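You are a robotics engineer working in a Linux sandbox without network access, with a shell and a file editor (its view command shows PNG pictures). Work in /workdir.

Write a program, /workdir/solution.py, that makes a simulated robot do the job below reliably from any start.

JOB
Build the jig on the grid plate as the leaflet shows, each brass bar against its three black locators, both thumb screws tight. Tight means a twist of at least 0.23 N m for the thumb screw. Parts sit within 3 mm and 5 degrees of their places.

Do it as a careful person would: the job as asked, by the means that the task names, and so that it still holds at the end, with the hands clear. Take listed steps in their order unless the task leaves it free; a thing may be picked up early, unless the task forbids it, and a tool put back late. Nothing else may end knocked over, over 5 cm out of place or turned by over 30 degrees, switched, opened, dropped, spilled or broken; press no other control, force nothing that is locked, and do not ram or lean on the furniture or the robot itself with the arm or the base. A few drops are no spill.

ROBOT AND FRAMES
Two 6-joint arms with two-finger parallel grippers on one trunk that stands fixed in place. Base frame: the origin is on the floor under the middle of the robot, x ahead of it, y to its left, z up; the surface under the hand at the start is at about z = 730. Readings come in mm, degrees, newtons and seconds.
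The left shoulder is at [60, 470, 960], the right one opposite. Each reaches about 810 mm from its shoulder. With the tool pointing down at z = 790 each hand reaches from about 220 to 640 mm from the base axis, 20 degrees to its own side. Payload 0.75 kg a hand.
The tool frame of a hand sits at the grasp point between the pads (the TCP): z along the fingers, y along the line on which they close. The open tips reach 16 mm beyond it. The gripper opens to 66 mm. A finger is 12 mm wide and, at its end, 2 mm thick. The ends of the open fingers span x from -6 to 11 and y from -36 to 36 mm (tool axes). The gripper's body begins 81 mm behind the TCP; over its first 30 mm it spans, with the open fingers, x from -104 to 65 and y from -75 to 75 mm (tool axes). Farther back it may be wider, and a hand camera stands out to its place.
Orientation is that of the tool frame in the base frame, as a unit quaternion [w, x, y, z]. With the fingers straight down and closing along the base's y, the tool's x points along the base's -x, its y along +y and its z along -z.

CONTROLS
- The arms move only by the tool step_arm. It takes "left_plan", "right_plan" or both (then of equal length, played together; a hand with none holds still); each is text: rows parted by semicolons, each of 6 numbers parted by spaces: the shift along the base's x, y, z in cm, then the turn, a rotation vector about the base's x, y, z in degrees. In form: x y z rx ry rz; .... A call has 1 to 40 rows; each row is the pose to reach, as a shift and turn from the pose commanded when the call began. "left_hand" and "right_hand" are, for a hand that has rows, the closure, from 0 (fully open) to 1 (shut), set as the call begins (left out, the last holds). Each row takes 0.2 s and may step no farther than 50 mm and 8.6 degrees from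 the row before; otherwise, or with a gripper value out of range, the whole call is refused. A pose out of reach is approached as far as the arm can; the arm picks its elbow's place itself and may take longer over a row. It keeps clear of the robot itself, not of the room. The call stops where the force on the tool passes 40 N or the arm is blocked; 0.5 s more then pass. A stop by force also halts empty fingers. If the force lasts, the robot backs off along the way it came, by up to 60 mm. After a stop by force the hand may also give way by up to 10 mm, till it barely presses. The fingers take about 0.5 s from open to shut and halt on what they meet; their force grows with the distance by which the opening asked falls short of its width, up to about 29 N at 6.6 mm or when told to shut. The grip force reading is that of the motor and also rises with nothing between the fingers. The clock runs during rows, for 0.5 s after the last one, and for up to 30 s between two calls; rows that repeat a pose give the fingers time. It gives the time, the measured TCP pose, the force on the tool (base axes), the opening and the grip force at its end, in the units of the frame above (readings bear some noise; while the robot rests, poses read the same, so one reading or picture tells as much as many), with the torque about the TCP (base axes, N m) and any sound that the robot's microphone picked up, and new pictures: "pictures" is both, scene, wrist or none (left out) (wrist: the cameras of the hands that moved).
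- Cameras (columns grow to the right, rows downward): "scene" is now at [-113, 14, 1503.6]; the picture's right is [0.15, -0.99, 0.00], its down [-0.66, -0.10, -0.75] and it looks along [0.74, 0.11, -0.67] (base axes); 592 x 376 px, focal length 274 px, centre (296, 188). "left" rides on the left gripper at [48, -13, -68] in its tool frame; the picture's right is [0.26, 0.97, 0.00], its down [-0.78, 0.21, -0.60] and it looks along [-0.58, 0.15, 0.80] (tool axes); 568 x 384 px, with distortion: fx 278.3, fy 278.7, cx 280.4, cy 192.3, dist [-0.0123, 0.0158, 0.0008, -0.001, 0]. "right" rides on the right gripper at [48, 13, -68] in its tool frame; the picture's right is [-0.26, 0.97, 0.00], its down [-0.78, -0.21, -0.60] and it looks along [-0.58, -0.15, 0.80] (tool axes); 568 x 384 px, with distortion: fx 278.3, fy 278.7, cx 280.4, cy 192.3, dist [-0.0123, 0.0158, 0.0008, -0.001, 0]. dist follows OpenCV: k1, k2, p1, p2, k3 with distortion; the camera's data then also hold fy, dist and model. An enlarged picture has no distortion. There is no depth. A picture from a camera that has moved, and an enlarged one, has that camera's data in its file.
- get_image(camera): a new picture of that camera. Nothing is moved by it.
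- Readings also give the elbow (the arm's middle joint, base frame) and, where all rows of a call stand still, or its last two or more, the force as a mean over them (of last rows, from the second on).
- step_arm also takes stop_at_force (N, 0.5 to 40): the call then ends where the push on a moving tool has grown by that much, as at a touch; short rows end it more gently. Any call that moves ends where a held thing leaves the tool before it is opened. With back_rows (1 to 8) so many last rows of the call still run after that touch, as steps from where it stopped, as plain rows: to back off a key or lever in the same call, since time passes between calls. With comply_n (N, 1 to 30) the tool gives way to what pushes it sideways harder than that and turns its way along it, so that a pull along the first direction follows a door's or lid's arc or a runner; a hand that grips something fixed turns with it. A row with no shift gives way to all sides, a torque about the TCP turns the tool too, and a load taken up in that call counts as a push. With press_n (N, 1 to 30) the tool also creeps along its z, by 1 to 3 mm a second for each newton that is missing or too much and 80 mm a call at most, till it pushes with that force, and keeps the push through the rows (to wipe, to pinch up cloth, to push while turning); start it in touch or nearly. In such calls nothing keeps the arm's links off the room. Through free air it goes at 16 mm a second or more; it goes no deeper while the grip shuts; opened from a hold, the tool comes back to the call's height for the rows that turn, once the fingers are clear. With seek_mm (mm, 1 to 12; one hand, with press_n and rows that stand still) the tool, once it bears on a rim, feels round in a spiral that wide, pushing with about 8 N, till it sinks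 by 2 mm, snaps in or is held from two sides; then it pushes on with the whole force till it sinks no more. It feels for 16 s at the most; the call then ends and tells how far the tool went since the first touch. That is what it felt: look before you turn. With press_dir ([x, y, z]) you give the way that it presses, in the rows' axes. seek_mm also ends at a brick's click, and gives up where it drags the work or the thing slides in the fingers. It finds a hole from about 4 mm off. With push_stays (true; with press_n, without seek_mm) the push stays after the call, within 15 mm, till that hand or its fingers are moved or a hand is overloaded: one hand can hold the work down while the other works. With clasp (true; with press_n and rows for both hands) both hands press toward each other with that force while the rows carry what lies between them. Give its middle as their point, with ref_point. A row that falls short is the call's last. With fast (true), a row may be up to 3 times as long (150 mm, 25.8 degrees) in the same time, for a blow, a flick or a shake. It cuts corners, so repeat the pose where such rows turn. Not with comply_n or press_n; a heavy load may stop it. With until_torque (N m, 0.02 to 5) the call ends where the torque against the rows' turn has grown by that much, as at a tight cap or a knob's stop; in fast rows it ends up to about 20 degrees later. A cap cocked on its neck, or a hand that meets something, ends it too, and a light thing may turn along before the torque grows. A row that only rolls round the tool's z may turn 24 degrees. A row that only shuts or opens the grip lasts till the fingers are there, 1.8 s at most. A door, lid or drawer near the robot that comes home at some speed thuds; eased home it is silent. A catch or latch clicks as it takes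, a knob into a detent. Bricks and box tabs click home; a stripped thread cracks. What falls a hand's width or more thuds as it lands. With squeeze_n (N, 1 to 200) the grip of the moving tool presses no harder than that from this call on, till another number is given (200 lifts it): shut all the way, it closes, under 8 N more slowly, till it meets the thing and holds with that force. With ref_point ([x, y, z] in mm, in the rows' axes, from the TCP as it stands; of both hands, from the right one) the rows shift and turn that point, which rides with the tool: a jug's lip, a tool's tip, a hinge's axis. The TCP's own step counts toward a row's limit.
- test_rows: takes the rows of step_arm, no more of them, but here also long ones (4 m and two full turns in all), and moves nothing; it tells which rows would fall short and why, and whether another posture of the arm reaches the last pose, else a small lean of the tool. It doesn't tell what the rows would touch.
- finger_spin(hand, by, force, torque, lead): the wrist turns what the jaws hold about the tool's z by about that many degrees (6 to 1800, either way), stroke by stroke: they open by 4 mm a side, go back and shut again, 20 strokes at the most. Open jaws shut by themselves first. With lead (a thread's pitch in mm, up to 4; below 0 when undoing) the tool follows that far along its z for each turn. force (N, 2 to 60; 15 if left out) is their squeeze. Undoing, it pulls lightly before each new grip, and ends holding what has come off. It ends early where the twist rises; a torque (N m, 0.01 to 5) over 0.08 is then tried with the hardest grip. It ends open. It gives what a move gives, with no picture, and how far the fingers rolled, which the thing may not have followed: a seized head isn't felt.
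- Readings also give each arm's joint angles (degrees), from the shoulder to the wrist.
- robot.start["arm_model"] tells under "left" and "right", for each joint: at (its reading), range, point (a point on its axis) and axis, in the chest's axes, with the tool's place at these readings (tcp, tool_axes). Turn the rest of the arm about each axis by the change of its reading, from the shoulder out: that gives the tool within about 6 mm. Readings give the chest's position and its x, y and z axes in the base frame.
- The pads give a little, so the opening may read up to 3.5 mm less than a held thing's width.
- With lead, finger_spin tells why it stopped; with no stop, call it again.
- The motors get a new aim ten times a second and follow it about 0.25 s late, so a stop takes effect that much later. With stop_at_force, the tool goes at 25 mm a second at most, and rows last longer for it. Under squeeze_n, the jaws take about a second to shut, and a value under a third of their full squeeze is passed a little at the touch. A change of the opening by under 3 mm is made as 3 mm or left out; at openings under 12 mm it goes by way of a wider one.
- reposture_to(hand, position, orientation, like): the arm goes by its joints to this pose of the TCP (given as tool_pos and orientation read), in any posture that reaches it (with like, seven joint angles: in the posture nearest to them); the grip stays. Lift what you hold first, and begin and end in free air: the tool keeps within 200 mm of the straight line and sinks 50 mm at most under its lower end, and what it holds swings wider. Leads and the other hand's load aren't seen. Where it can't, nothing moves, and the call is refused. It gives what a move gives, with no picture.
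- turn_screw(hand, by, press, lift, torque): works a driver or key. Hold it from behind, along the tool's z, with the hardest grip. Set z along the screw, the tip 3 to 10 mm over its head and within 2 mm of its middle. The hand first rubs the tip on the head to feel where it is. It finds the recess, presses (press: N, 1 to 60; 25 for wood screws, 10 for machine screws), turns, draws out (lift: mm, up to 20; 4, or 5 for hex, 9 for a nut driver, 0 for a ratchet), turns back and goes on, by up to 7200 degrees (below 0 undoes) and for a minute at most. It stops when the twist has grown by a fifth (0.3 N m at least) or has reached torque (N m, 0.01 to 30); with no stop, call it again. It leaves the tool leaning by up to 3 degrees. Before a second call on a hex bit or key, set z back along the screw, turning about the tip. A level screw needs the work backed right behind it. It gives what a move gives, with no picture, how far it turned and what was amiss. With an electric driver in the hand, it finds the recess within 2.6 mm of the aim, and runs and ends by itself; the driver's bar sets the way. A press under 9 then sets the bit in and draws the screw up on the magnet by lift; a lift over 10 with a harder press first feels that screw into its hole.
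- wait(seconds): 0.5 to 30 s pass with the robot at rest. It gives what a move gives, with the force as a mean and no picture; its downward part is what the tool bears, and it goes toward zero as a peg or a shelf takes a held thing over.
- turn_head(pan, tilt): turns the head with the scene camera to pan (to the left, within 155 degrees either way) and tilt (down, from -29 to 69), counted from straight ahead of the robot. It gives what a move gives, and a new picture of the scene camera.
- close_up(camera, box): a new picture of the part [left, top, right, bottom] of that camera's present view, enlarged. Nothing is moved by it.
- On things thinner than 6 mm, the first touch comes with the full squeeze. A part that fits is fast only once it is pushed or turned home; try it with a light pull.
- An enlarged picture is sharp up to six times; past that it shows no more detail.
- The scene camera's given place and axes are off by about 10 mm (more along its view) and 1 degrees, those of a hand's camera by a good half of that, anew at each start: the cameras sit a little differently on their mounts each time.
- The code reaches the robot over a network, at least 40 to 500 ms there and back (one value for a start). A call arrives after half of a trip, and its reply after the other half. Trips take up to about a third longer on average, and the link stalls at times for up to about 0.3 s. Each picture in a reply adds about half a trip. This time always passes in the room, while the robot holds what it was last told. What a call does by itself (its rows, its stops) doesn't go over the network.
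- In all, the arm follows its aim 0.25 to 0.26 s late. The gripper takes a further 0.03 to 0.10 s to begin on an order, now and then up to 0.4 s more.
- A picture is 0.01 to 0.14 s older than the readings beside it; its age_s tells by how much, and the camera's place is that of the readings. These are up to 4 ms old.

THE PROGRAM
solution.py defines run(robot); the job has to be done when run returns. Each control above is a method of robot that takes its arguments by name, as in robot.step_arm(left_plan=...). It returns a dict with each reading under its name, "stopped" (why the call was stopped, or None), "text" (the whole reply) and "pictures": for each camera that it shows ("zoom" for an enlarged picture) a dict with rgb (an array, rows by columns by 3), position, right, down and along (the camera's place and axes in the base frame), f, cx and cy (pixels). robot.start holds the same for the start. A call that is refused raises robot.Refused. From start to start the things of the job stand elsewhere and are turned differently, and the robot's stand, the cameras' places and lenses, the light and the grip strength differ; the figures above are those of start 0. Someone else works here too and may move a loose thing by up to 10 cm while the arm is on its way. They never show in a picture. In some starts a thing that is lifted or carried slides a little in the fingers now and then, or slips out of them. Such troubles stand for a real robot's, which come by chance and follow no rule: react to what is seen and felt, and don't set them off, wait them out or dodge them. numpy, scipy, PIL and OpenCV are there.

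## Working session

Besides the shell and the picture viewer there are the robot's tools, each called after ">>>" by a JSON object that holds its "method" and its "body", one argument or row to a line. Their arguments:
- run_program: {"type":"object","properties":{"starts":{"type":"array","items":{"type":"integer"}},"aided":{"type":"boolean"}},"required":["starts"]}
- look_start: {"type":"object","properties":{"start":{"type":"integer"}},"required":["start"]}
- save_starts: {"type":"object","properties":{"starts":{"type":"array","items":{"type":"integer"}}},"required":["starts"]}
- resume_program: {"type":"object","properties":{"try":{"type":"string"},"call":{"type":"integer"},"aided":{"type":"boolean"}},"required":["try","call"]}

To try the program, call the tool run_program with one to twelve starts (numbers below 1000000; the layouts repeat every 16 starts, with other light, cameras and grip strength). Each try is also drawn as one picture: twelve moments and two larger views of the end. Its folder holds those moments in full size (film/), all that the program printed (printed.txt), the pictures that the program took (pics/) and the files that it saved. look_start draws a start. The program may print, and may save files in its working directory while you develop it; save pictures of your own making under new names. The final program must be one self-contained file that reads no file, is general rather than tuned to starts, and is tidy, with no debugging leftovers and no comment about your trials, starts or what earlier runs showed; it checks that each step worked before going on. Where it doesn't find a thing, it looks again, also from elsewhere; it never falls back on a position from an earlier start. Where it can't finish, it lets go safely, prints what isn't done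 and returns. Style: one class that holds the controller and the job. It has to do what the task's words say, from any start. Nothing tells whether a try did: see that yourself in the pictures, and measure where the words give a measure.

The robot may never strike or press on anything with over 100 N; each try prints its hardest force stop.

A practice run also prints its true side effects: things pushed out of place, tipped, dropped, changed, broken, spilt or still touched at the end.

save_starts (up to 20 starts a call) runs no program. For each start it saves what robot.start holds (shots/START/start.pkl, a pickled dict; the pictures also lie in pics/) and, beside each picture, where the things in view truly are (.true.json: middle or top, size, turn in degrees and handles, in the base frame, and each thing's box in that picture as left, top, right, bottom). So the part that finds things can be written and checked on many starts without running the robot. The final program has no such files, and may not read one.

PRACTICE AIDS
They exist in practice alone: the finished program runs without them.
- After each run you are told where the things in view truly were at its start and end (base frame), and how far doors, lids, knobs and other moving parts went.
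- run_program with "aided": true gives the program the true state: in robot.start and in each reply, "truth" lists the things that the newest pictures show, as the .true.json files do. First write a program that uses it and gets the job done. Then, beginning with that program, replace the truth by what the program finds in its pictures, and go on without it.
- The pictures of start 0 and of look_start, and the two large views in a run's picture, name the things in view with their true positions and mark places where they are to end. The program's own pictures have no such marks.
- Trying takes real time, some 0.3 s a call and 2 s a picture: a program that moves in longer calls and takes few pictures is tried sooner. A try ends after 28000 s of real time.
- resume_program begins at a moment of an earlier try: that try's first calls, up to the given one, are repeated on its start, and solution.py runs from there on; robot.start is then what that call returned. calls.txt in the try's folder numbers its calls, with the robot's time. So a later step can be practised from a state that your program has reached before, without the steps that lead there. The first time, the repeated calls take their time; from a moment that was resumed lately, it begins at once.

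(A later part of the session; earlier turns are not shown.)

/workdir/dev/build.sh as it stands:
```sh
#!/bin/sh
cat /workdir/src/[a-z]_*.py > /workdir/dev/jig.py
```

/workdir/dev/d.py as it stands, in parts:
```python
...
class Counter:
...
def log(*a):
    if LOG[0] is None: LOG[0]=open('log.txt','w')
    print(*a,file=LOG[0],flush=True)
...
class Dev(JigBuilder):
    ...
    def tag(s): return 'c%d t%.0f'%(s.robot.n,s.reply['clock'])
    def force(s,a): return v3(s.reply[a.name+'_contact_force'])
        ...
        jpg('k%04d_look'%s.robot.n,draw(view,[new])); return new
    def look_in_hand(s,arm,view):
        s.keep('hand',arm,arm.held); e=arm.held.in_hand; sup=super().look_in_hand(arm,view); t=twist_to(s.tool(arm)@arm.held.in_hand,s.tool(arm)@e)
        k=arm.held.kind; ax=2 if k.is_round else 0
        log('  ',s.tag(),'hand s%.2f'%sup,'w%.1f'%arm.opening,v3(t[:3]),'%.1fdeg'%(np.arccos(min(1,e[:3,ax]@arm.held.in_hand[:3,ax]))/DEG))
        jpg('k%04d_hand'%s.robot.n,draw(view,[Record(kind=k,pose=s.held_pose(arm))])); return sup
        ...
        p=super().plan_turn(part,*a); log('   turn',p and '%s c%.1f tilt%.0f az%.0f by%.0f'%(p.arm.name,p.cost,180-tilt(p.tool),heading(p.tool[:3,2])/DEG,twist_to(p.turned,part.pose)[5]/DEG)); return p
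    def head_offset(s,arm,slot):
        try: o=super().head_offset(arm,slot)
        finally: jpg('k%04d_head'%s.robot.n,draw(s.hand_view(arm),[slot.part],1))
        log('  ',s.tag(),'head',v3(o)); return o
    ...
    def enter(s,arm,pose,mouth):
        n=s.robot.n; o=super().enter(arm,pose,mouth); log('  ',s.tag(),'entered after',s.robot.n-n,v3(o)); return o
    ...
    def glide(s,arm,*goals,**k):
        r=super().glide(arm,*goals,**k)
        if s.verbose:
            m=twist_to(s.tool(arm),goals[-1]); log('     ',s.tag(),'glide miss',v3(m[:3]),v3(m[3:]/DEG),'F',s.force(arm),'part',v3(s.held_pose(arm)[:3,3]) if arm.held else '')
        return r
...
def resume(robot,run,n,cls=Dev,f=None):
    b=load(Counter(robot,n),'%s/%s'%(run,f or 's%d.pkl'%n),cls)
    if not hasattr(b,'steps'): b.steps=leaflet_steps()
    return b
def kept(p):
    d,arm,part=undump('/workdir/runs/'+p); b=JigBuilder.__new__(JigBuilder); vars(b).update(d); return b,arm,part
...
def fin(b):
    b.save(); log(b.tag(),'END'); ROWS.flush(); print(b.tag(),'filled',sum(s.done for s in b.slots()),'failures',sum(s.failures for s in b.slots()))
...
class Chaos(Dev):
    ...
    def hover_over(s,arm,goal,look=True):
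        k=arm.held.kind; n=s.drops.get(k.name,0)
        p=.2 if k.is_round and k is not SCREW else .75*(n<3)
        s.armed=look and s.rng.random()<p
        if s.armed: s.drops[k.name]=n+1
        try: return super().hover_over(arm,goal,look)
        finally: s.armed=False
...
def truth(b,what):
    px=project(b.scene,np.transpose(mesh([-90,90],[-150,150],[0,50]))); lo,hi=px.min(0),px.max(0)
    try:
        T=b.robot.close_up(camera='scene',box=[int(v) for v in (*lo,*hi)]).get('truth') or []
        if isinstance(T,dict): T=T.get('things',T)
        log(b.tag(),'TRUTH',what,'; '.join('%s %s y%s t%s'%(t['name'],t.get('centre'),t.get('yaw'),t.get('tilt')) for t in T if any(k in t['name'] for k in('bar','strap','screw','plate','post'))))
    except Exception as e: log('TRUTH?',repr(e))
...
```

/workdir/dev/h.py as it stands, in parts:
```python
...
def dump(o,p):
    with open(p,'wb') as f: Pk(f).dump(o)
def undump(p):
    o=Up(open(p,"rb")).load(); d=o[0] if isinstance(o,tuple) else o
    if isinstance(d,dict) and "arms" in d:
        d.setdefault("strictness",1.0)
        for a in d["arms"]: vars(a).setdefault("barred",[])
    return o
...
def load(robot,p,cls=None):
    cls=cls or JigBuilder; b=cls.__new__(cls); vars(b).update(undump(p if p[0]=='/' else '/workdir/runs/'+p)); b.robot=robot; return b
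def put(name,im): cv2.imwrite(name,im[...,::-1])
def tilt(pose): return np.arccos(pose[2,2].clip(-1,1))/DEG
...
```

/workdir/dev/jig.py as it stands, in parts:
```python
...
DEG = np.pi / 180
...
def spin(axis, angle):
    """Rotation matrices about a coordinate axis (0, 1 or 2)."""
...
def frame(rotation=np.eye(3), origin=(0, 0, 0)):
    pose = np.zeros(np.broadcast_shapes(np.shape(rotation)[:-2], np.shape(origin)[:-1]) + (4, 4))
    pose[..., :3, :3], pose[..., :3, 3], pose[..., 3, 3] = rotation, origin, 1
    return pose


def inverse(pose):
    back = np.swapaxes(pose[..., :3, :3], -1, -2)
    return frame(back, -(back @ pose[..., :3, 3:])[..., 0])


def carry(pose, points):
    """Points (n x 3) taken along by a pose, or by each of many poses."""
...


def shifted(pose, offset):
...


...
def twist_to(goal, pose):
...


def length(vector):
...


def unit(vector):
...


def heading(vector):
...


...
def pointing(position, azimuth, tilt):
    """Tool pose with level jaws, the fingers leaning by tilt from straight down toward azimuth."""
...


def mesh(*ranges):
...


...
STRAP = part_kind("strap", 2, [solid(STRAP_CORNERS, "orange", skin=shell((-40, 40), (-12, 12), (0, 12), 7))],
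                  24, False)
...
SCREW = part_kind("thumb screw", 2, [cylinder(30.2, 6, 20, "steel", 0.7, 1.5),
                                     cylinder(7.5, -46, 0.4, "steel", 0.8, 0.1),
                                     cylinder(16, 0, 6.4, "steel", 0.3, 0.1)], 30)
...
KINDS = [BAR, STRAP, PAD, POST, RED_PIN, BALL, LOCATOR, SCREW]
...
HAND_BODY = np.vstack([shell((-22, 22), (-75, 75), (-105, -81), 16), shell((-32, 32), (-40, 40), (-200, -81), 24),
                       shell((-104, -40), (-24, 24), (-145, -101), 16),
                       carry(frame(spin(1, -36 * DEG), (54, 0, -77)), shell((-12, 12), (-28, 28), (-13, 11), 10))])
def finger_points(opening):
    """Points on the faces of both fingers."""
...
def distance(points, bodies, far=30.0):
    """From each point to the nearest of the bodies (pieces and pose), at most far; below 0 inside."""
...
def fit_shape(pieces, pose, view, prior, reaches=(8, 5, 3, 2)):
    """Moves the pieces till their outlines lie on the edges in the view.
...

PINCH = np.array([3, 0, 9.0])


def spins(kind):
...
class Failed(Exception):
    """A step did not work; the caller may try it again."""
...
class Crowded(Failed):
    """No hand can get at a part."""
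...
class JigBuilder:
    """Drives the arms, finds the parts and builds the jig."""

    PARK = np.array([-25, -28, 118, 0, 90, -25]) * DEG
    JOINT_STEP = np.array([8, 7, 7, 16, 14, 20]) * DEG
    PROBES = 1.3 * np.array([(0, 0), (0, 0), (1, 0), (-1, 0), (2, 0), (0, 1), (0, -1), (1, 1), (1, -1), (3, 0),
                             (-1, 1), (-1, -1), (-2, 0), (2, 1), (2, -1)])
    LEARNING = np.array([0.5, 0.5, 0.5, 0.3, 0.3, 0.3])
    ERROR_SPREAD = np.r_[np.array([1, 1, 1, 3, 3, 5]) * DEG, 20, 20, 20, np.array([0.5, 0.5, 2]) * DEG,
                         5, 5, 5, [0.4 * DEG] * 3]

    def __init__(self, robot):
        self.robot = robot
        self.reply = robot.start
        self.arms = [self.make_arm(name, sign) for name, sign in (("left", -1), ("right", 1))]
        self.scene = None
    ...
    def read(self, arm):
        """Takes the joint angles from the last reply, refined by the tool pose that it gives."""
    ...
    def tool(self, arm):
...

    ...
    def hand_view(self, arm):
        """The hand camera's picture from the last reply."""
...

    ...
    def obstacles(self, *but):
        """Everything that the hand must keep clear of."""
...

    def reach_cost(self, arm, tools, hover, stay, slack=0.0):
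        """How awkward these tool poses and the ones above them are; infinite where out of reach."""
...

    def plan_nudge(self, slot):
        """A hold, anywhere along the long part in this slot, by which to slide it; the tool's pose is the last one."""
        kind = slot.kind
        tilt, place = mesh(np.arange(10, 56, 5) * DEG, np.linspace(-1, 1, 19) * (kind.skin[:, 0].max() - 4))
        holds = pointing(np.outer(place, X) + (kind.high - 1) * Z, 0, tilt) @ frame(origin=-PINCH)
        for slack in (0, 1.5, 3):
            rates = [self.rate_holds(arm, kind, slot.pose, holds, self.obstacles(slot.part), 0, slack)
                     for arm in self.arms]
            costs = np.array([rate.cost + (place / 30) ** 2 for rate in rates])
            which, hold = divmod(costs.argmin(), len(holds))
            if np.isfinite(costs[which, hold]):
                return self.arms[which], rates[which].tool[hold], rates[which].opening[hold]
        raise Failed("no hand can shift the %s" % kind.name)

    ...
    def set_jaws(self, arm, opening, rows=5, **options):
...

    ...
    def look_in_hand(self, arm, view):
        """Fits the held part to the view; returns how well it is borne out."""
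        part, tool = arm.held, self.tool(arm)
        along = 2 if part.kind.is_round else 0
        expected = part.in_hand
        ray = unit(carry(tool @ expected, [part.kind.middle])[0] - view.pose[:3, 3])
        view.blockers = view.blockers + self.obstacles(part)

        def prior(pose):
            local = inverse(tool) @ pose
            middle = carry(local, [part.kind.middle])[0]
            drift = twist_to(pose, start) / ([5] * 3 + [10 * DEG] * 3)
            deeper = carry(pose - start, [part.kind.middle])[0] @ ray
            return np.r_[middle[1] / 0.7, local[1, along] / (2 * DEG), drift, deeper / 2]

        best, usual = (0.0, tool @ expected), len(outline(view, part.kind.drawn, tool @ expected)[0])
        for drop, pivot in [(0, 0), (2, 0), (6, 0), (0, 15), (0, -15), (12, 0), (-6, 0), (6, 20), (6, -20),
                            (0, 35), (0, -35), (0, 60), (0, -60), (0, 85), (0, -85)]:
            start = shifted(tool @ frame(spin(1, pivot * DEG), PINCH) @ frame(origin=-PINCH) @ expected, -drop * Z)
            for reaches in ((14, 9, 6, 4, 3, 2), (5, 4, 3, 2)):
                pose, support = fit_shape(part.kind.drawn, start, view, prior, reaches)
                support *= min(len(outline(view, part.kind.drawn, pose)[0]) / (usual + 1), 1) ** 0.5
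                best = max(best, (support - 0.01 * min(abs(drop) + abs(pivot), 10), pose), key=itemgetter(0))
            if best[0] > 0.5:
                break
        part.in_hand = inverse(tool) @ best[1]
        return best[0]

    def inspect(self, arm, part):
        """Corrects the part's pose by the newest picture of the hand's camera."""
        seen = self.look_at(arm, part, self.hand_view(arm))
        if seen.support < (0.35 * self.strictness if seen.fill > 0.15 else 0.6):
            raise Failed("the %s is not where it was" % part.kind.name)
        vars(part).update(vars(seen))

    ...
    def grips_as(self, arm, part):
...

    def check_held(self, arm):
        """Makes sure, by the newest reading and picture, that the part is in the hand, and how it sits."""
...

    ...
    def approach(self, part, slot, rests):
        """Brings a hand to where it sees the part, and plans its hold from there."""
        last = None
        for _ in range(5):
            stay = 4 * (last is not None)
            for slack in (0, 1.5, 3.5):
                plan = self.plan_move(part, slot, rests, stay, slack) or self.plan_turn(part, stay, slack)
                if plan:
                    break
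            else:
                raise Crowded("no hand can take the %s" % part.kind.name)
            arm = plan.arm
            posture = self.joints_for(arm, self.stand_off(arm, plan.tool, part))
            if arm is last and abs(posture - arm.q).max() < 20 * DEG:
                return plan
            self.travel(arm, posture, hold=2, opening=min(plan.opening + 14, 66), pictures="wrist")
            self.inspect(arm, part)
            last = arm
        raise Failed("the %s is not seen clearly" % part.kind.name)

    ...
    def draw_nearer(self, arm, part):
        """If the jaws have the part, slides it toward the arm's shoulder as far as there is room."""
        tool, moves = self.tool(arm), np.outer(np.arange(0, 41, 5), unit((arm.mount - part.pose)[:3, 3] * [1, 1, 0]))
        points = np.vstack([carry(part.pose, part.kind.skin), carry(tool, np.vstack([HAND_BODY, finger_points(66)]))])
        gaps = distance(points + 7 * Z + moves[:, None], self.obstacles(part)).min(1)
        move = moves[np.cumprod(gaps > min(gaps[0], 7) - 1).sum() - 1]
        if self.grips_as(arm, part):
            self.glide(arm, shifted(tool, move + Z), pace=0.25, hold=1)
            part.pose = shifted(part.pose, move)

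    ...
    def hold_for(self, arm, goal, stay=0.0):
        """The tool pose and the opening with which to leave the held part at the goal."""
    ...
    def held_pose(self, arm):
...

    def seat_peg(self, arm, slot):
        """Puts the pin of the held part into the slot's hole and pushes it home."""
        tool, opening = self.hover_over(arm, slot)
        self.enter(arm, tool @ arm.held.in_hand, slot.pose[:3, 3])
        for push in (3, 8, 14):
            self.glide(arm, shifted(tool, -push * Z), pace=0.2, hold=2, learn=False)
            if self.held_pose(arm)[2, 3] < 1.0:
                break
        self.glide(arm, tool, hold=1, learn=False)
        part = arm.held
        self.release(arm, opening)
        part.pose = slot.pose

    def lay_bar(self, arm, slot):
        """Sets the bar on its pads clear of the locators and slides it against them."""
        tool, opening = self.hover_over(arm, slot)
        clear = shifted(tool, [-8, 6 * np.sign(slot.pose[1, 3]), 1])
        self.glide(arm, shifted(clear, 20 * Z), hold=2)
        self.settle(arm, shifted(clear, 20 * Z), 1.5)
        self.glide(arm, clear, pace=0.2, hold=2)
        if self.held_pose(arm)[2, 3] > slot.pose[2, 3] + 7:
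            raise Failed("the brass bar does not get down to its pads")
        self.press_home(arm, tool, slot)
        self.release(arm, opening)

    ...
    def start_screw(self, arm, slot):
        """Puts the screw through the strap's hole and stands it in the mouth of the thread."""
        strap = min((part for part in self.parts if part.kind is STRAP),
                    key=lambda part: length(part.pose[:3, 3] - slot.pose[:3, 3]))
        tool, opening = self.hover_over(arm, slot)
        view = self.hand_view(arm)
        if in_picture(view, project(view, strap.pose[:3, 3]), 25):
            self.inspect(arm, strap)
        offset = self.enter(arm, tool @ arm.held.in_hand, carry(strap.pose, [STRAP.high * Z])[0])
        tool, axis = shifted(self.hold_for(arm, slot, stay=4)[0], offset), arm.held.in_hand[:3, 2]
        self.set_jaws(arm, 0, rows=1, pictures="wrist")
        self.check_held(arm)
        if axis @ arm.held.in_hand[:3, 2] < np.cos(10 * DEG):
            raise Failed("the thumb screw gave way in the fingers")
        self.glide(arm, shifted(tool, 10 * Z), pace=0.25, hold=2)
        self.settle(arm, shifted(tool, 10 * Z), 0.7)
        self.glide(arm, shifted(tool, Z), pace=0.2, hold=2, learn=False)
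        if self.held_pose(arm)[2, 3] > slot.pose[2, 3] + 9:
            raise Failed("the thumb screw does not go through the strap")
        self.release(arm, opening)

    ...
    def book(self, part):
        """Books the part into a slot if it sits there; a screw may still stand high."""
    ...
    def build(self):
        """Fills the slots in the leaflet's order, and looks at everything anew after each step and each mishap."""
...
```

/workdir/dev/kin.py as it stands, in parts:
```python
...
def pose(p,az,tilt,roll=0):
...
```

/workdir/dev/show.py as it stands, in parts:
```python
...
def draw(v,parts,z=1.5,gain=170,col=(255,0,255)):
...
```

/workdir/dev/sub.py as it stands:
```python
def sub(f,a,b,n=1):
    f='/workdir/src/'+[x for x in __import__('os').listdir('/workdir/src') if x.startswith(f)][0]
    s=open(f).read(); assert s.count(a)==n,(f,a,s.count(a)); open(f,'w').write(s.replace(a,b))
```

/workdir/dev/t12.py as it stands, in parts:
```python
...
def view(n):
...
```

View /workdir/pics/a.png

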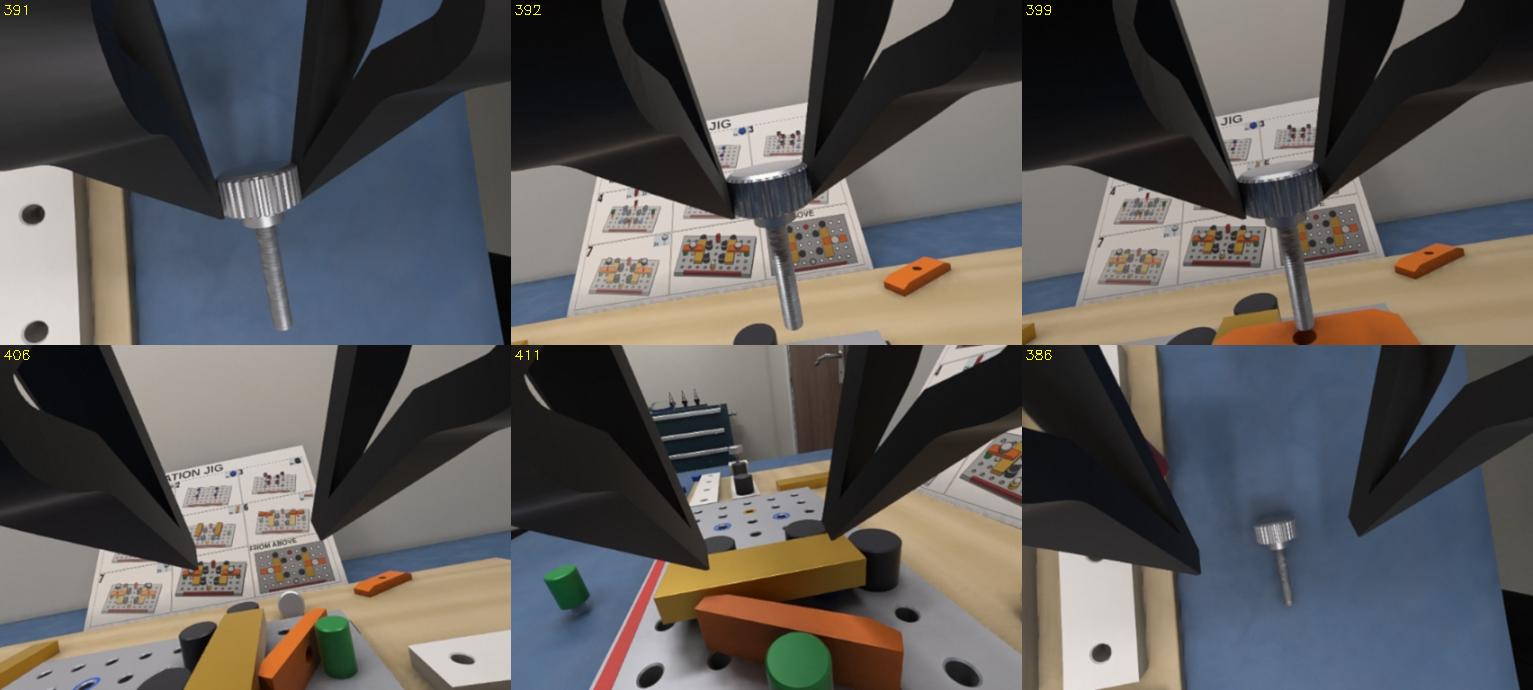

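```bash
cd /workdir/dev; export OMP_NUM_THREADS=1; cat > t77.py <<'EOF'
from d import *
ims=[]
for n in (345,352):
    b,arm,part=kept('035_start1015/k%04d_hand.pkl'%n)
    v=b.hand_view(arm); strap=b.steps[4][0].part
    sup=b.look_in_hand(arm,b.hand_view(arm)); P=b.held_pose(arm)
    print(n,'sup',sup,'tip',carry(P,[SCREW.foot*Z])[0],'axis',P[:3,2],'head',P[:3,3],'strap',strap.pose[:3,3],'eye',v.pose[:3,3],'tilt',180-tilt(b.tool(arm)), 'pinch',carry(inverse(part.in_hand),[PINCH])[0],b.force(arm))
    v.blockers=[]
    im=draw(v,[Record(kind=SCREW,pose=P),strap,b.steps[3][0].part],3)[::-1,::-1]
    ims.append(im[450:,550:1350])
put('/workdir/pics/a.png',np.ascontiguousarray(np.hstack(ims)))
EOF
python t77.py
```

```text
Traceback (most recent call last):
  File "/workdir/dev/t77.py", line 7, in <module>
    print(n,'sup',sup,'tip',carry(P,[SCREW.foot*Z])[0],'axis',P[:3,2],'head',P[:3,3],'strap',strap.pose[:3,3],'eye',v.pose[:3,3],'tilt',180-tilt(b.tool(arm)), 'pinch',carry(inverse(part.in_hand),[PINCH])[0],b.force(arm))
                                                                                                                                                                                                               ^^^^^^^
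AttributeError: 'JigBuilder' object has no attribute 'force'
```

View /workdir/pics/a.png

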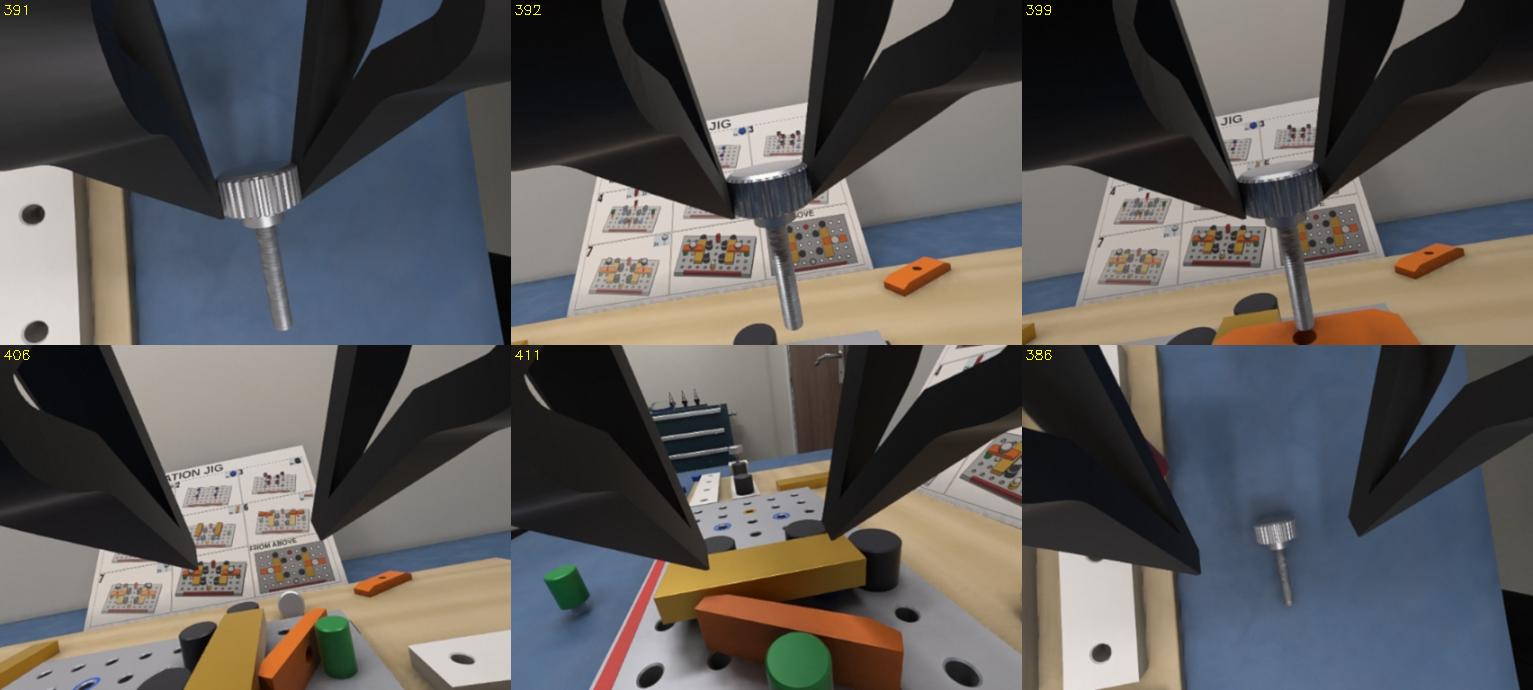

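```bash
cd /workdir/dev; export OMP_NUM_THREADS=1; sed -i "s/b.force(arm)/b.reply['right_contact_force']/" t77.py; python t77.py
```

```text
345 sup 0.5194536821147097 tip [ -2.17 -88.24  64.41] axis [0.04 0.01 1.  ] head [ -0.5  -87.93 110.37] strap [  0.6  -90.61  28.  ] eye [-94.77 -91.77 134.24] tilt 52.21992311652183 pinch [-4.04 -0.08 16.77] [-5.6, -6.8, 2.3]
352 sup 0.534678942893518 tip [  1.   -90.92  37.26] axis [-0.01  0.    1.  ] head [  0.68 -90.72  83.25] strap [  0.6  -90.61  28.  ] eye [-95.06 -96.24 103.02] tilt 54.722775581723184 pinch [-4.66 -0.13 16.82] [0.0, -0.2, 4.8]
```

View /workdir/pics/a.png

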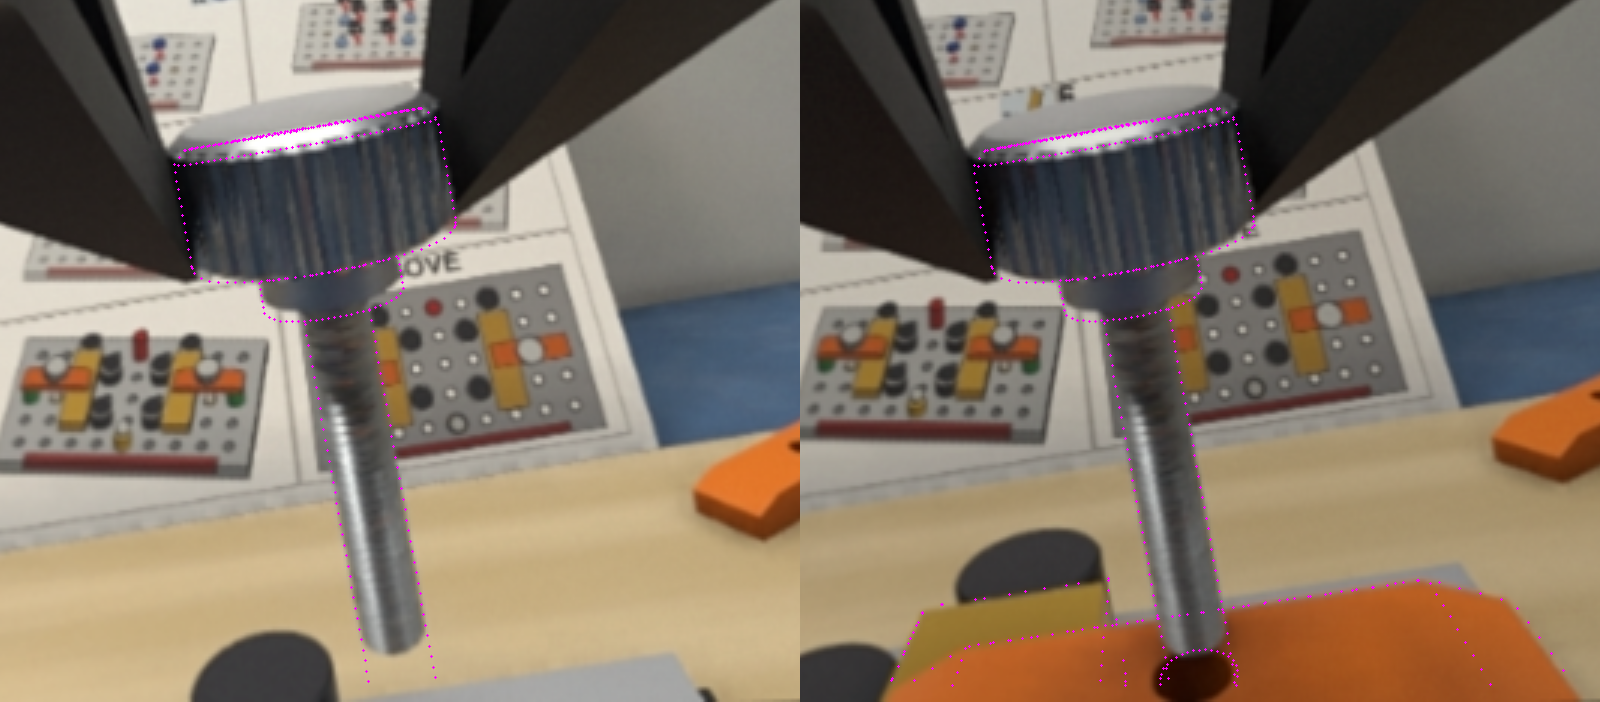

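```bash
cd /workdir/dev; export OMP_NUM_THREADS=1; cat > t78.py <<'EOF'
from d import *
import glob
from multiprocessing import Pool
def one(f):
    try: b,arm,part=kept(f.split('runs/')[1])
    except Exception as e: return None
    if part is None or part.kind is not SCREW: return None
    T=b.reply.get('truth')
    if not T: return None
    if isinstance(T,dict): T=T['things']
    return f.split('runs/')[1],[t for t in T if 'screw' in t['name']]
fs=sorted(glob.glob('/workdir/runs/*/k*_hand.pkl')); print(len(fs))
R=[r for r in Pool(2).map(one,fs) if r]
pickle.dump(R,open('/tmp/screws.pkl','wb')); print(len(R))
for r in R[-6:]: print(r)
EOF
time python t78.py
```

```text
1199
104
('035_start1018/k0397_hand.pkl', [])
('035_start1018/k0398_hand.pkl', [])
('035_start1018/k0403_hand.pkl', [])
('035_start1039/k0401_hand.pkl', [])
('035_start1039/k0402_hand.pkl', [])
('035_start1039/k0407_hand.pkl', [])
real	0m14.729s
user	0m2.428s
sys	0m3.088s
```

```bash
cd /workdir/dev; export OMP_NUM_THREADS=1; cat > t79.py <<'EOF'
from d import *
from multiprocessing import Pool
R=pickle.load(open('/tmp/screws.pkl','rb')); print(sum(bool(r[1]) for r in R))
def lean(h): # tilt of the hand against the screw
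    a=inverse(h)[:3,2]; return np.arctan2(h[0,2],-h[2,2])/DEG
def one(r):
    b,arm,part=kept(r[0]); e=part.in_hand
    s0=b.look_in_hand(arm,b.hand_view(arm)); got=part.in_hand
    tool=b.tool(arm); view=b.hand_view(arm); view.blockers+=b.obstacles(part)
    ray=unit(carry(tool@e,[SCREW.middle])[0]-view.pose[:3,3]); out=[]
    for pv in (-20,-10,0,10,20):
        start=tool@frame(spin(1,pv*DEG),PINCH)@frame(origin=-PINCH)@e
        def prior(pose):
            local=inverse(tool)@pose; m=carry(local,[SCREW.middle])[0]
            return np.r_[m[1]/.7,local[1,2]/(2*DEG),twist_to(pose,start)/([5]*3+[10*DEG]*3),carry(pose-start,[SCREW.middle])[0]@ray/2]
        for re in ((14,9,6,4,3,2),(5,4,3,2)):
            pose,s=fit_shape(SCREW.drawn,start,view,prior,re); out.append((s,lean(inverse(tool)@pose)))
    best=max(out)
    return '%s exp %.0f got %.0f s%.2f best %.0f s%.2f %s %s'%(r[0][:-9],lean(e),lean(got),s0,best[1],best[0],'<<<' if abs(best[1]-lean(got))>4 else '   ',' '.join('%.0f:%.0f'%(l,100*s) for s,l in out) if abs(best[1]-lean(got))>2.5 else ''), abs(best[1]-lean(got))
O=Pool(2).map(one,R)
for t,d in O:
    if d>2.5: print(t)
print(len(O),np.percentile([d for _,d in O],[50,75,90,95]))
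EOF
time python t79.py
```

```text
6
022_start5/k0239 exp 40 got -11 s0.45 best 39 s0.33 <<< 40:33 47:22 39:32 39:33 39:32 39:33 28:27 28:25 20:29 21:27
027_start4/k0445 exp -50 got -57 s0.52 best -50 s0.50 <<< -43:45 -31:28 -46:49 -45:42 -50:50 -49:36 -54:36 -58:31 -72:27 -73:26
027_start4/k0490 exp -61 got -62 s0.68 best -64 s0.74     -50:50 -40:28 -54:47 -51:42 -62:68 -61:44 -62:69 -64:74 -72:48 -77:31
028_start6/k0448 exp -58 got -59 s0.53 best -52 s0.78 <<< -52:71 -42:31 -52:78 -52:74 -59:63 -59:64 -74:58 -71:59 -74:58 -75:57
028_start6/k0497 exp -60 got -60 s0.65 best -63 s0.79     -48:50 -41:30 -58:57 -56:51 -60:61 -60:65 -63:79 -69:45 -82:53 -83:51
030_start16/k0475 exp -56 got -56 s0.64 best -50 s0.75 <<< -50:73 -37:33 -50:75 -50:74 -55:59 -56:64 -71:50 -70:49 -73:52 -71:36
030_start16/k0552 exp -60 got -20 s0.32 best -27 s0.38 <<< -27:38 -39:22 -53:24 -50:25 -58:29 -63:22 -77:32 -71:30 -79:33 -84:38
031_start3/k0725 exp -130 got -132 s0.50 best -129 s0.49     -122:31 -121:29 -128:39 -122:32 -130:46 -129:49 -139:38 -139:37 -148:34 -149:33
035_start1015/k0345 exp -52 got -54 s0.52 best -45 s0.72 <<< -35:42 -34:34 -45:72 -45:70 -54:52 -52:48 -54:55 -52:48 -70:40 -72:33
035_start1015/k0352 exp -54 got -54 s0.53 best -45 s0.71 <<< -44:57 -41:50 -45:71 -41:51 -54:52 -54:54 -51:50 -67:42 -75:29 -79:32
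104 [0.   0.14 2.1  6.29]
real	0m33.171s
user	1m2.590s
sys	0m0.548s
```

```bash
cd /workdir/dev; export OMP_NUM_THREADS=1; cp jig.py /tmp/jig_old.py; cat > e.py <<'EOF'
from sub import sub
sub('o','''        for drop, pivot in [(0, 0), (2, 0), (6, 0), (0, 15), (0, -15), (12, 0), (-6, 0), (6, 20), (6, -20),
                            (0, 35), (0, -35), (0, 60), (0, -60), (0, 85), (0, -85)]:
''','''        for number, (drop, pivot) in enumerate(self.SLIPS):
''')
sub('o','''                best = max(best, (support - 0.01 * min(abs(drop) + abs(pivot), 10), pose), key=itemgetter(0))
            if best[0] > 0.5:
''','''                best = max(best, (support - min(abs(drop) / 100 + abs(pivot) / 200, 0.1), pose), key=itemgetter(0))
            if best[0] > (0.72 if number < 5 else 0.5):
''')
sub('m','''    LEARNING =''','''    # How a part may have shifted in the fingers: by what it sank and by what it swung.
    SLIPS = [(0, 0), (0, 8), (0, -8), (2, 0), (0, 16), (0, -16), (6, 0), (12, 0), (-6, 0), (6, 20), (6, -20),
             (0, 35), (0, -35), (0, 60), (0, -60), (0, 85), (0, -85)]
    LEARNING =''')
sub('o','''        self.glide(arm, clear, pace=0.2, hold=2)
        if self.held_pose(arm)[2, 3] > slot.pose[2, 3] + 7:
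            raise Failed("the brass bar does not get down to its pads")
''','''        if self.push_down(arm, clear, (0, 4, 8), slot.pose[2, 3] + 2.5) > 4:
            raise Failed("the brass bar does not get down to its pads")
''')
sub('o','''        for push in (3, 8, 14):
            self.glide(arm, shifted(tool, -push * Z), pace=0.2, hold=2, learn=False)
            if self.held_pose(arm)[2, 3] < 1.0:
                break
''','''        self.push_down(arm, tool, (3, 8, 14), 1.0)
''')
sub('o','''    def seat_peg(''','''    def push_down(self, arm, tool, pushes, level):
        """Aims ever deeper under the tool pose till the held part is down to the level; returns what is missing."""
        for push in pushes:
            self.glide(arm, shifted(tool, -push * Z), pace=0.2, hold=2, learn=False)
            if self.held_pose(arm)[2, 3] < level:
                break
        return self.held_pose(arm)[2, 3] - level

    def seat_peg(''')
sub('o','''        offset = self.enter(arm, tool @ arm.held.in_hand, carry(strap.pose, [STRAP.high * Z])[0])
        tool, axis = shifted(self.hold_for(arm, slot, stay=4)[0], offset), arm.held.in_hand[:3, 2]
        self.set_jaws(arm, 0, rows=1, pictures="wrist")
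        self.check_held(arm)
        if axis @ arm.held.in_hand[:3, 2] < np.cos(10 * DEG):
            raise Failed("the thumb screw gave way in the fingers")
''','''        for _ in range(3):
            upright = self.hold_for(arm, slot, stay=4)[0] @ arm.held.in_hand
            offset = self.enter(arm, upright, carry(strap.pose, [STRAP.high * Z])[0])
            tool, axis = shifted(self.hold_for(arm, slot, stay=4)[0], offset), arm.held.in_hand[:3, 2]
            self.set_jaws(arm, 0, rows=1, pictures="wrist")
            self.check_held(arm)
            if axis @ arm.held.in_hand[:3, 2] > np.cos(5 * DEG):
                break
        else:
            raise Failed("the thumb screw gives way in the fingers")
''')
sub('o','''        tool, opening = self.hover_over(arm, slot)
        view = self.hand_view(arm)
''','''        _, opening = self.hover_over(arm, slot)
        view = self.hand_view(arm)
''')
sub('o','''        self.glide(arm, shifted(tool, Z), pace=0.2, hold=2, learn=False)
        if self.held_pose(arm)[2, 3] > slot.pose[2, 3] + 9:
''','''        if self.push_down(arm, tool, (-1, 2), slot.pose[2, 3] + 7) > 2:
''')
sub('n','''    def plan_nudge(''','''    def plan_drag(self, part):
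        """A pose of the shut jaws on top of a long part that no hand can take, by which to drag it nearer."""
        tops = carry(part.pose, part.kind.skin)
        tops = tops[tops[:, 2] > tops[:, 2].max() - 1]
        middle, plans = tops.mean(0), []
        index, tilts = mesh(range(len(tops)), np.arange(20, 56, 5) * DEG)
        spots = 0.6 * tops[index] + 0.4 * middle - 2 * Z
        for arm in self.arms:
            tools = pointing(spots, heading(middle - arm.mount[:3, 3]), tilts) @ frame(origin=-FINGERTIP)
            gaps = distance(carry(tools, np.vstack([HAND_BODY, finger_points(0)])), self.obstacles(part)).min(1)
            cost = self.reach_cost(arm, tools, 22, 0, 3) + length(spots - middle) / 20 + np.where(gaps > 2, 0, np.inf)
            plans.append(Record(arm=arm, cost=cost.min(), tool=tools[cost.argmin()], opening=0, goal=None,
                                turned=part.pose))
        plan = min(plans, key=lambda plan: plan.cost)
        if part.kind.is_round or not np.isfinite(plan.cost):
            raise Crowded("no hand can take the %s" % part.kind.name)
        return plan

    def plan_nudge(''')
sub('o','''                raise Crowded("no hand can take the %s" % part.kind.name)
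''','''                plan = self.plan_drag(part)
''')
sub('e','''PINCH = np.array([3, 0, 9.0])
''','''PINCH = np.array([3, 0, 9.0])
FINGERTIP = np.array([8, 0, 16.0])
''')
sub('o','''        """If the jaws have the part, slides it toward the arm's shoulder as far as there is room."""''','''        """Slides a part that is in the jaws, or under the shut jaws, toward the shoulder as far as there is room."""''')
sub('o','''        if self.grips_as(arm, part):
            self.glide(arm, shifted(tool, move + Z), pace=0.25, hold=1)
''','''        if self.grips_as(arm, part) or arm.opening < 3:
            self.glide(arm, shifted(tool, move + (Z if arm.opening > 3 else -3 * Z)), pace=0.25, hold=1)
''')
t=open('d.py').read()
t=t.replace("draw(s.hand_view(arm),[slot.part],1))","draw(s.hand_view(arm),[slot.part]*bool(slot.part),1))")
t=t.replace("    def head_offset(s","""    def plan_drag(s,part):
        p=super().plan_drag(part); log('   drag %s c%.1f tilt%.0f'%(p.arm.name,p.cost,180-tilt(p.tool))); return p
    def push_down(s,arm,*a):
        n=s.robot.n; r=super().push_down(arm,*a)
        if not arm.held.kind.is_round or arm.held.kind is SCREW: log('  ',s.tag(),'pushed',s.robot.n-n,'missing %.1f'%r,s.force(arm))
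        return r
    def head_offset(s""")
open('d.py','w').write(t)
EOF
python e.py && sh build.sh && awk 'length>120' jig.py; cat > t80.py <<'EOF'
from d import *
import glob, importlib.util
from multiprocessing import Pool
import re
src=open('/tmp/jig_old.py').read(); a=src.index('    def look_in_hand'); z=src.index('    def inspect')
ns=dict(vars(jig)); exec('class O:\n'+src[a:z],ns); old=ns['O'].look_in_hand
def one(f):
    f=f.split('runs/')[1]
    try: b,arm,part=kept(f)
    except Exception: return None
    try:
        e=part.in_hand; s0=old(b,arm,b.hand_view(arm)); A=part.in_hand; part.in_hand=e
        t=time.process_time(); s1=b.look_in_hand(arm,b.hand_view(arm)); B=part.in_hand; t=time.process_time()-t
    except Exception as ex: return None
    ax=2*part.kind.is_round; tip=part.kind.foot*Z if part.kind.is_round else part.kind.middle
    return f,part.kind.name,s0,s1,np.arccos(min(1,A[:3,ax]@B[:3,ax]))/DEG,length(carry(A,[tip])[0]-carry(B,[tip])[0]),t
fs=sorted(glob.glob('/workdir/runs/0[23]*/k*_hand.pkl'))
R=[r for r in Pool(2).map(one,fs) if r]; pickle.dump(R,open('/tmp/cmp.pkl','wb'))
for k in KINDS:
    r=[x for x in R if x[1]==k.name]; print(k.name,len(r),'changed',sum(x[5]>.5 or x[4]>2 for x in r),'big',sum(x[5]>1.5 or x[4]>5 for x in r),'t %.2f'%np.mean([x[6] for x in r]))
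for x in R:
    if x[5]>1.5 or x[4]>5: print('%s %s %.2f %.2f %.0fdeg %.1fmm'%x[:6])
EOF
time python t80.py
```

```text
brass bar 123 changed 2 big 1 t 0.37
strap 103 changed 0 big 0 t 0.31
pad 242 changed 3 big 2 t 0.38
heel post 114 changed 8 big 2 t 0.18
red pin 94 changed 7 big 5 t 0.27
datum ball 47 changed 0 big 0 t 0.50
locator 372 changed 32 big 19 t 0.16
thumb screw 104 changed 6 big 4 t 0.52
026_start3/k0150_hand.pkl locator 0.62 0.74 3deg 2.1mm
026_start3/k0440_hand.pkl red pin 0.64 0.64 1deg 4.2mm
027_start1/k0148_hand.pkl locator 0.69 0.73 2deg 2.2mm
027_start1/k0199_hand.pkl locator 0.71 0.76 3deg 1.9mm
027_start9/k0245_hand.pkl red pin 0.44 0.45 6deg 4.3mm
028_start2/k0200_hand.pkl locator 0.67 0.81 3deg 1.5mm
028_start2/k0206_hand.pkl locator 0.66 0.73 3deg 2.0mm
028_start2/k0216_hand.pkl locator 0.72 0.77 3deg 2.0mm
028_start6/k0224_hand.pkl locator 0.68 0.73 3deg 2.1mm
028_start6/k0297_hand.pkl red pin 0.68 0.69 4deg 2.2mm
028_start6/k0448_hand.pkl thumb screw 0.53 0.74 6deg 4.3mm
028_start7/k0126_hand.pkl pad 0.72 0.79 6deg 2.5mm
028_start7/k0192_hand.pkl locator 0.63 0.79 3deg 2.0mm
028_start7/k0245_hand.pkl locator 0.58 0.60 2deg 2.9mm
028_start7/k0259_hand.pkl locator 0.67 0.73 3deg 1.8mm
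028_start7/k0266_hand.pkl locator 0.67 0.76 3deg 1.6mm
028_start7/k0289_hand.pkl locator 0.65 0.65 3deg 2.4mm
028_start8/k0284_hand.pkl red pin 0.54 0.57 4deg 2.1mm
029_start25/k0140_hand.pkl locator 0.67 0.74 3deg 1.7mm
029_start29/k0102_hand.pkl pad 0.50 0.61 3deg 2.8mm
029_start29/k0338_hand.pkl heel post 0.55 0.57 4deg 3.7mm
029_start29/k0346_hand.pkl heel post 0.59 0.60 4deg 3.7mm
029_start30/k0173_hand.pkl locator 0.68 0.83 3deg 1.9mm
029_start30/k0180_hand.pkl locator 0.68 0.78 3deg 1.9mm
029_start31/k0323_hand.pkl locator 0.60 0.62 3deg 2.2mm
029_start31/k0324_hand.pkl locator 0.60 0.62 7deg 2.0mm
030_start16/k0475_hand.pkl thumb screw 0.64 0.71 6deg 3.2mm
031_start3/k0329_hand.pkl red pin 0.66 0.67 8deg 7.3mm
031_start5/k0235_hand.pkl locator 0.71 0.86 2deg 1.9mm
031_start5/k0238_hand.pkl locator 0.70 0.83 3deg 2.1mm
031_start7/k0575_hand.pkl brass bar 0.60 0.61 0deg 2.7mm
035_start1015/k0345_hand.pkl thumb screw 0.52 0.68 9deg 8.0mm
035_start1015/k0352_hand.pkl thumb screw 0.53 0.63 9deg 7.4mm
real	4m20.488s
user	8m9.051s
sys	0m6.108s
```

```bash
cd /workdir/dev; cat > t81.py <<'EOF'
import pickle,re
R=pickle.load(open('/tmp/cmp.pkl','rb'))
for x in R:
    if x[5]>1.5 or x[4]>5:
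        run,n=x[0][:-9].split('/k'); n=int(n); L=open('../runs/%s/log.txt'%run,errors='ignore').read().split('\n')
        i=next(k for k,l in enumerate(L) if re.match(r'\s*c%d t\d+ hand'%n,l))
        nxt=next((l for l in L[i:] if re.search('entered|FAILED|FILL| look ',l)),'')
        print('%s %s %.2f %.2f %.0fdeg %.1fmm'%x[:6],'|',nxt.strip()[:60])
EOF
python t81.py; cat ../runs/0[23]*/log.txt | grep -ao "entered after [0-9]*" | sort | uniq -c | sort -k4 -n | awk '{printf "%s:%s ",$4,$1}'
```

```text
026_start3/k0150_hand.pkl locator 0.62 0.74 3deg 2.1mm | c161 t377 look locator [ 61.2 -59.5  -0.2] t0 y4 seated f0.8
026_start3/k0440_hand.pkl red pin 0.64 0.64 1deg 4.2mm | c457 t1184 look red pin [59.5 -0.9  0.4] t3 y59 seated f0.71
027_start1/k0148_hand.pkl locator 0.69 0.73 2deg 2.2mm | c153 t336 look locator [-186.    -6.6  -18.5] t90 y90 askew 
027_start1/k0199_hand.pkl locator 0.71 0.76 3deg 1.9mm | c203 t450 entered after 4
027_start9/k0245_hand.pkl red pin 0.44 0.45 6deg 4.3mm | c284 t635 entered after 44
028_start2/k0200_hand.pkl locator 0.67 0.81 3deg 1.5mm | c221 t440 entered after 21
028_start2/k0206_hand.pkl locator 0.66 0.73 3deg 2.0mm | c221 t440 entered after 21
028_start2/k0216_hand.pkl locator 0.72 0.77 3deg 2.0mm | c221 t440 entered after 21
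028_start6/k0224_hand.pkl locator 0.68 0.73 3deg 2.1mm | c226 t472 entered after 6
028_start6/k0297_hand.pkl red pin 0.68 0.69 4deg 2.2mm | c302 t626 entered after 28
028_start6/k0448_hand.pkl thumb screw 0.53 0.74 6deg 4.3mm | c453 t942 entered after 5
028_start7/k0126_hand.pkl pad 0.72 0.79 6deg 2.5mm | c132 t322 entered after 6
028_start7/k0192_hand.pkl locator 0.63 0.79 3deg 2.0mm | c203 t482 entered after 11
028_start7/k0245_hand.pkl locator 0.58 0.60 2deg 2.9mm | c248 t610 entered after 3
028_start7/k0259_hand.pkl locator 0.67 0.73 3deg 1.8mm | c277 t674 entered after 18
028_start7/k0266_hand.pkl locator 0.67 0.76 3deg 1.6mm | c277 t674 entered after 18
028_start7/k0289_hand.pkl locator 0.65 0.65 3deg 2.4mm | c291 t712 entered after 2
028_start8/k0284_hand.pkl red pin 0.54 0.57 4deg 2.1mm | c292 t591 entered after 13
029_start25/k0140_hand.pkl locator 0.67 0.74 3deg 1.7mm | c152 t354 entered after 12
029_start29/k0102_hand.pkl pad 0.50 0.61 3deg 2.8mm | c107 t217 entered after 20
029_start29/k0338_hand.pkl heel post 0.55 0.57 4deg 3.7mm | c360 t737 entered after 21
029_start29/k0346_hand.pkl heel post 0.59 0.60 4deg 3.7mm | c360 t737 entered after 21
029_start30/k0173_hand.pkl locator 0.68 0.83 3deg 1.9mm | c197 t426 entered after 24
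029_start30/k0180_hand.pkl locator 0.68 0.78 3deg 1.9mm | c197 t426 entered after 24
029_start31/k0323_hand.pkl locator 0.60 0.62 3deg 2.2mm | c332 t758 look locator [-228.9   -5.2  -18.1] t91 y-88 askew
029_start31/k0324_hand.pkl locator 0.60 0.62 7deg 2.0mm | c332 t758 look locator [-228.9   -5.2  -18.1] t91 y-88 askew
030_start16/k0475_hand.pkl thumb screw 0.64 0.71 6deg 3.2mm | c481 t964 entered after 6
031_start3/k0329_hand.pkl red pin 0.66 0.67 8deg 7.3mm | c335 t771 entered after 6
031_start5/k0235_hand.pkl locator 0.71 0.86 2deg 1.9mm | c240 t541 entered after 5
031_start5/k0238_hand.pkl locator 0.70 0.83 3deg 2.1mm | c240 t541 entered after 5
031_start7/k0575_hand.pkl brass bar 0.60 0.61 0deg 2.7mm | c584 t1496 look brass bar [-189.7 -245.7  -32. ] t0 y1 level
035_start1015/k0345_hand.pkl thumb screw 0.52 0.68 9deg 8.0mm | c351 t734 entered after 6 (0.0 0.0 0.0)
035_start1015/k0352_hand.pkl thumb screw 0.53 0.63 9deg 7.4mm | c363 t758 FAILED CRASH Traceback (most recent call last):
2:26 3:33 4:48 5:27 6:132 7:1 8:3 9:4 10:6 11:6 12:11 13:2 14:4 16:3 17:1 18:2 19:2 20:1 21:2 23:1 24:2 26:2 27:1 28:1 31:1 35:1 40:1 41:1 44:1 
```

```bash
cd /workdir; cat > solution.py <<'EOF'
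import sys; sys.path.insert(0,'/workdir/dev')
from d import *
def run(robot):
    if robot.start['clock']<600:
        b=resume(robot,'035_start1015',235); b.steps=b.steps[:5]; b.most=8
        try: b.build(); truth(b,'end')
        except Enough: print('ENOUGH')
        fin(b)
    else:
        b,arm,part=kept('035_start1015/k0344_hand.pkl'); b.__class__=Dev; b.robot=Counter(robot,344)
        b.scene=undump('/workdir/runs/035_start1015/s326.pkl')['scene']; slot=b.steps[5][0]
        b.check_held(arm); b.start_screw(arm,slot); b.book(part); b.build(); truth(b,'end'); fin(b)
EOF
```

```text
(no output)
```

>>> {"method": "resume_program", "body": {
  "try": "035_start1015",
  "call": 235,
  "aided": true
}}

```text
start 1015: the program ran to its end; ended at 661 s after 77 calls; force stops 0; side effects: none; picture: runs/037_start1015/film.png
truly, at the start (base frame, mm): rest pad middle [452.0, 344.0, 742.0], turned 66.0 degrees; rest pad middle [474.0, 441.0, 742.0], turned 144.0 degrees; locator middle [571.0, 220.0, 763.0], turned -90.0 degrees; locator middle [453.0, 274.0, 749.0], turned 32.0 degrees; locator middle [571.0, 340.0, 763.0], turned -90.0 degrees; heel post middle [418.0, 42.0, 750.0], turned -48.0 degrees; brass bar middle [674.0, 240.0, 750.0], turned -90.0 degrees; strap clamp middle [763.0, 309.0, 748.0], turned -17.0 degrees; rest pad middle [418.0, -359.0, 742.0], turned 21.0 degrees; rest pad middle [449.0, -16.0, 742.0], turned 91.0 degrees; locator middle [461.0, -179.0, 749.0], turned 120.0 degrees; locator middle [571.0, -220.0, 763.0], turned -90.0 degrees; locator middle [460.0, -338.0, 746.0], turned -91.0 degrees; heel post middle [530.0, -380.0, 750.0], turned 103.0 degrees; brass bar middle [674.0, -180.0, 750.0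], turned -90.0 degrees; strap clamp middle [735.0, -275.0, 748.0], turned 114.0 degrees
truly, at the end (base frame, mm): locator middle [571.0, 220.0, 763.0], turned -90.0 degrees; locator middle [453.0, 274.0, 749.0], turned 32.0 degrees; locator middle [571.0, 340.0, 763.0], turned -90.0 degrees; heel post middle [418.0, 42.0, 750.0], turned -48.0 degrees; brass bar middle [674.0, 240.0, 750.0], turned -90.0 degrees; strap clamp middle [570.0, -61.0, 796.0], turned 90.0 degrees; rest pad middle [540.0, -29.0, 762.0], turned 109.0 degrees; locator middle [540.0, 1.0, 769.0], turned 174.0 degrees; locator middle [600.0, 1.0, 769.0], turned -115.0 degrees; locator middle [630.0, -29.0, 769.0], turned 154.0 degrees; heel post middle [570.0, -89.0, 770.0], turned 21.0 degrees; brass bar middle [566.0, -29.0, 782.0], turned -90.0 degrees; strap clamp middle [750.0, -194.0, 748.0], turned 117.0 degrees; datum ball middle [428.0, 425.0, 754.0], turned -115.0 degrees; setting post middle [472.0, -272.0, 768.0], turned -115.0 degrees; thumb screw middle [571.0, 400.0, 775.0], turned -90.0 degrees
the fingers did not get round the strap
the fingers did not get round the strap
c312 t651 filled 8 failures 4
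```

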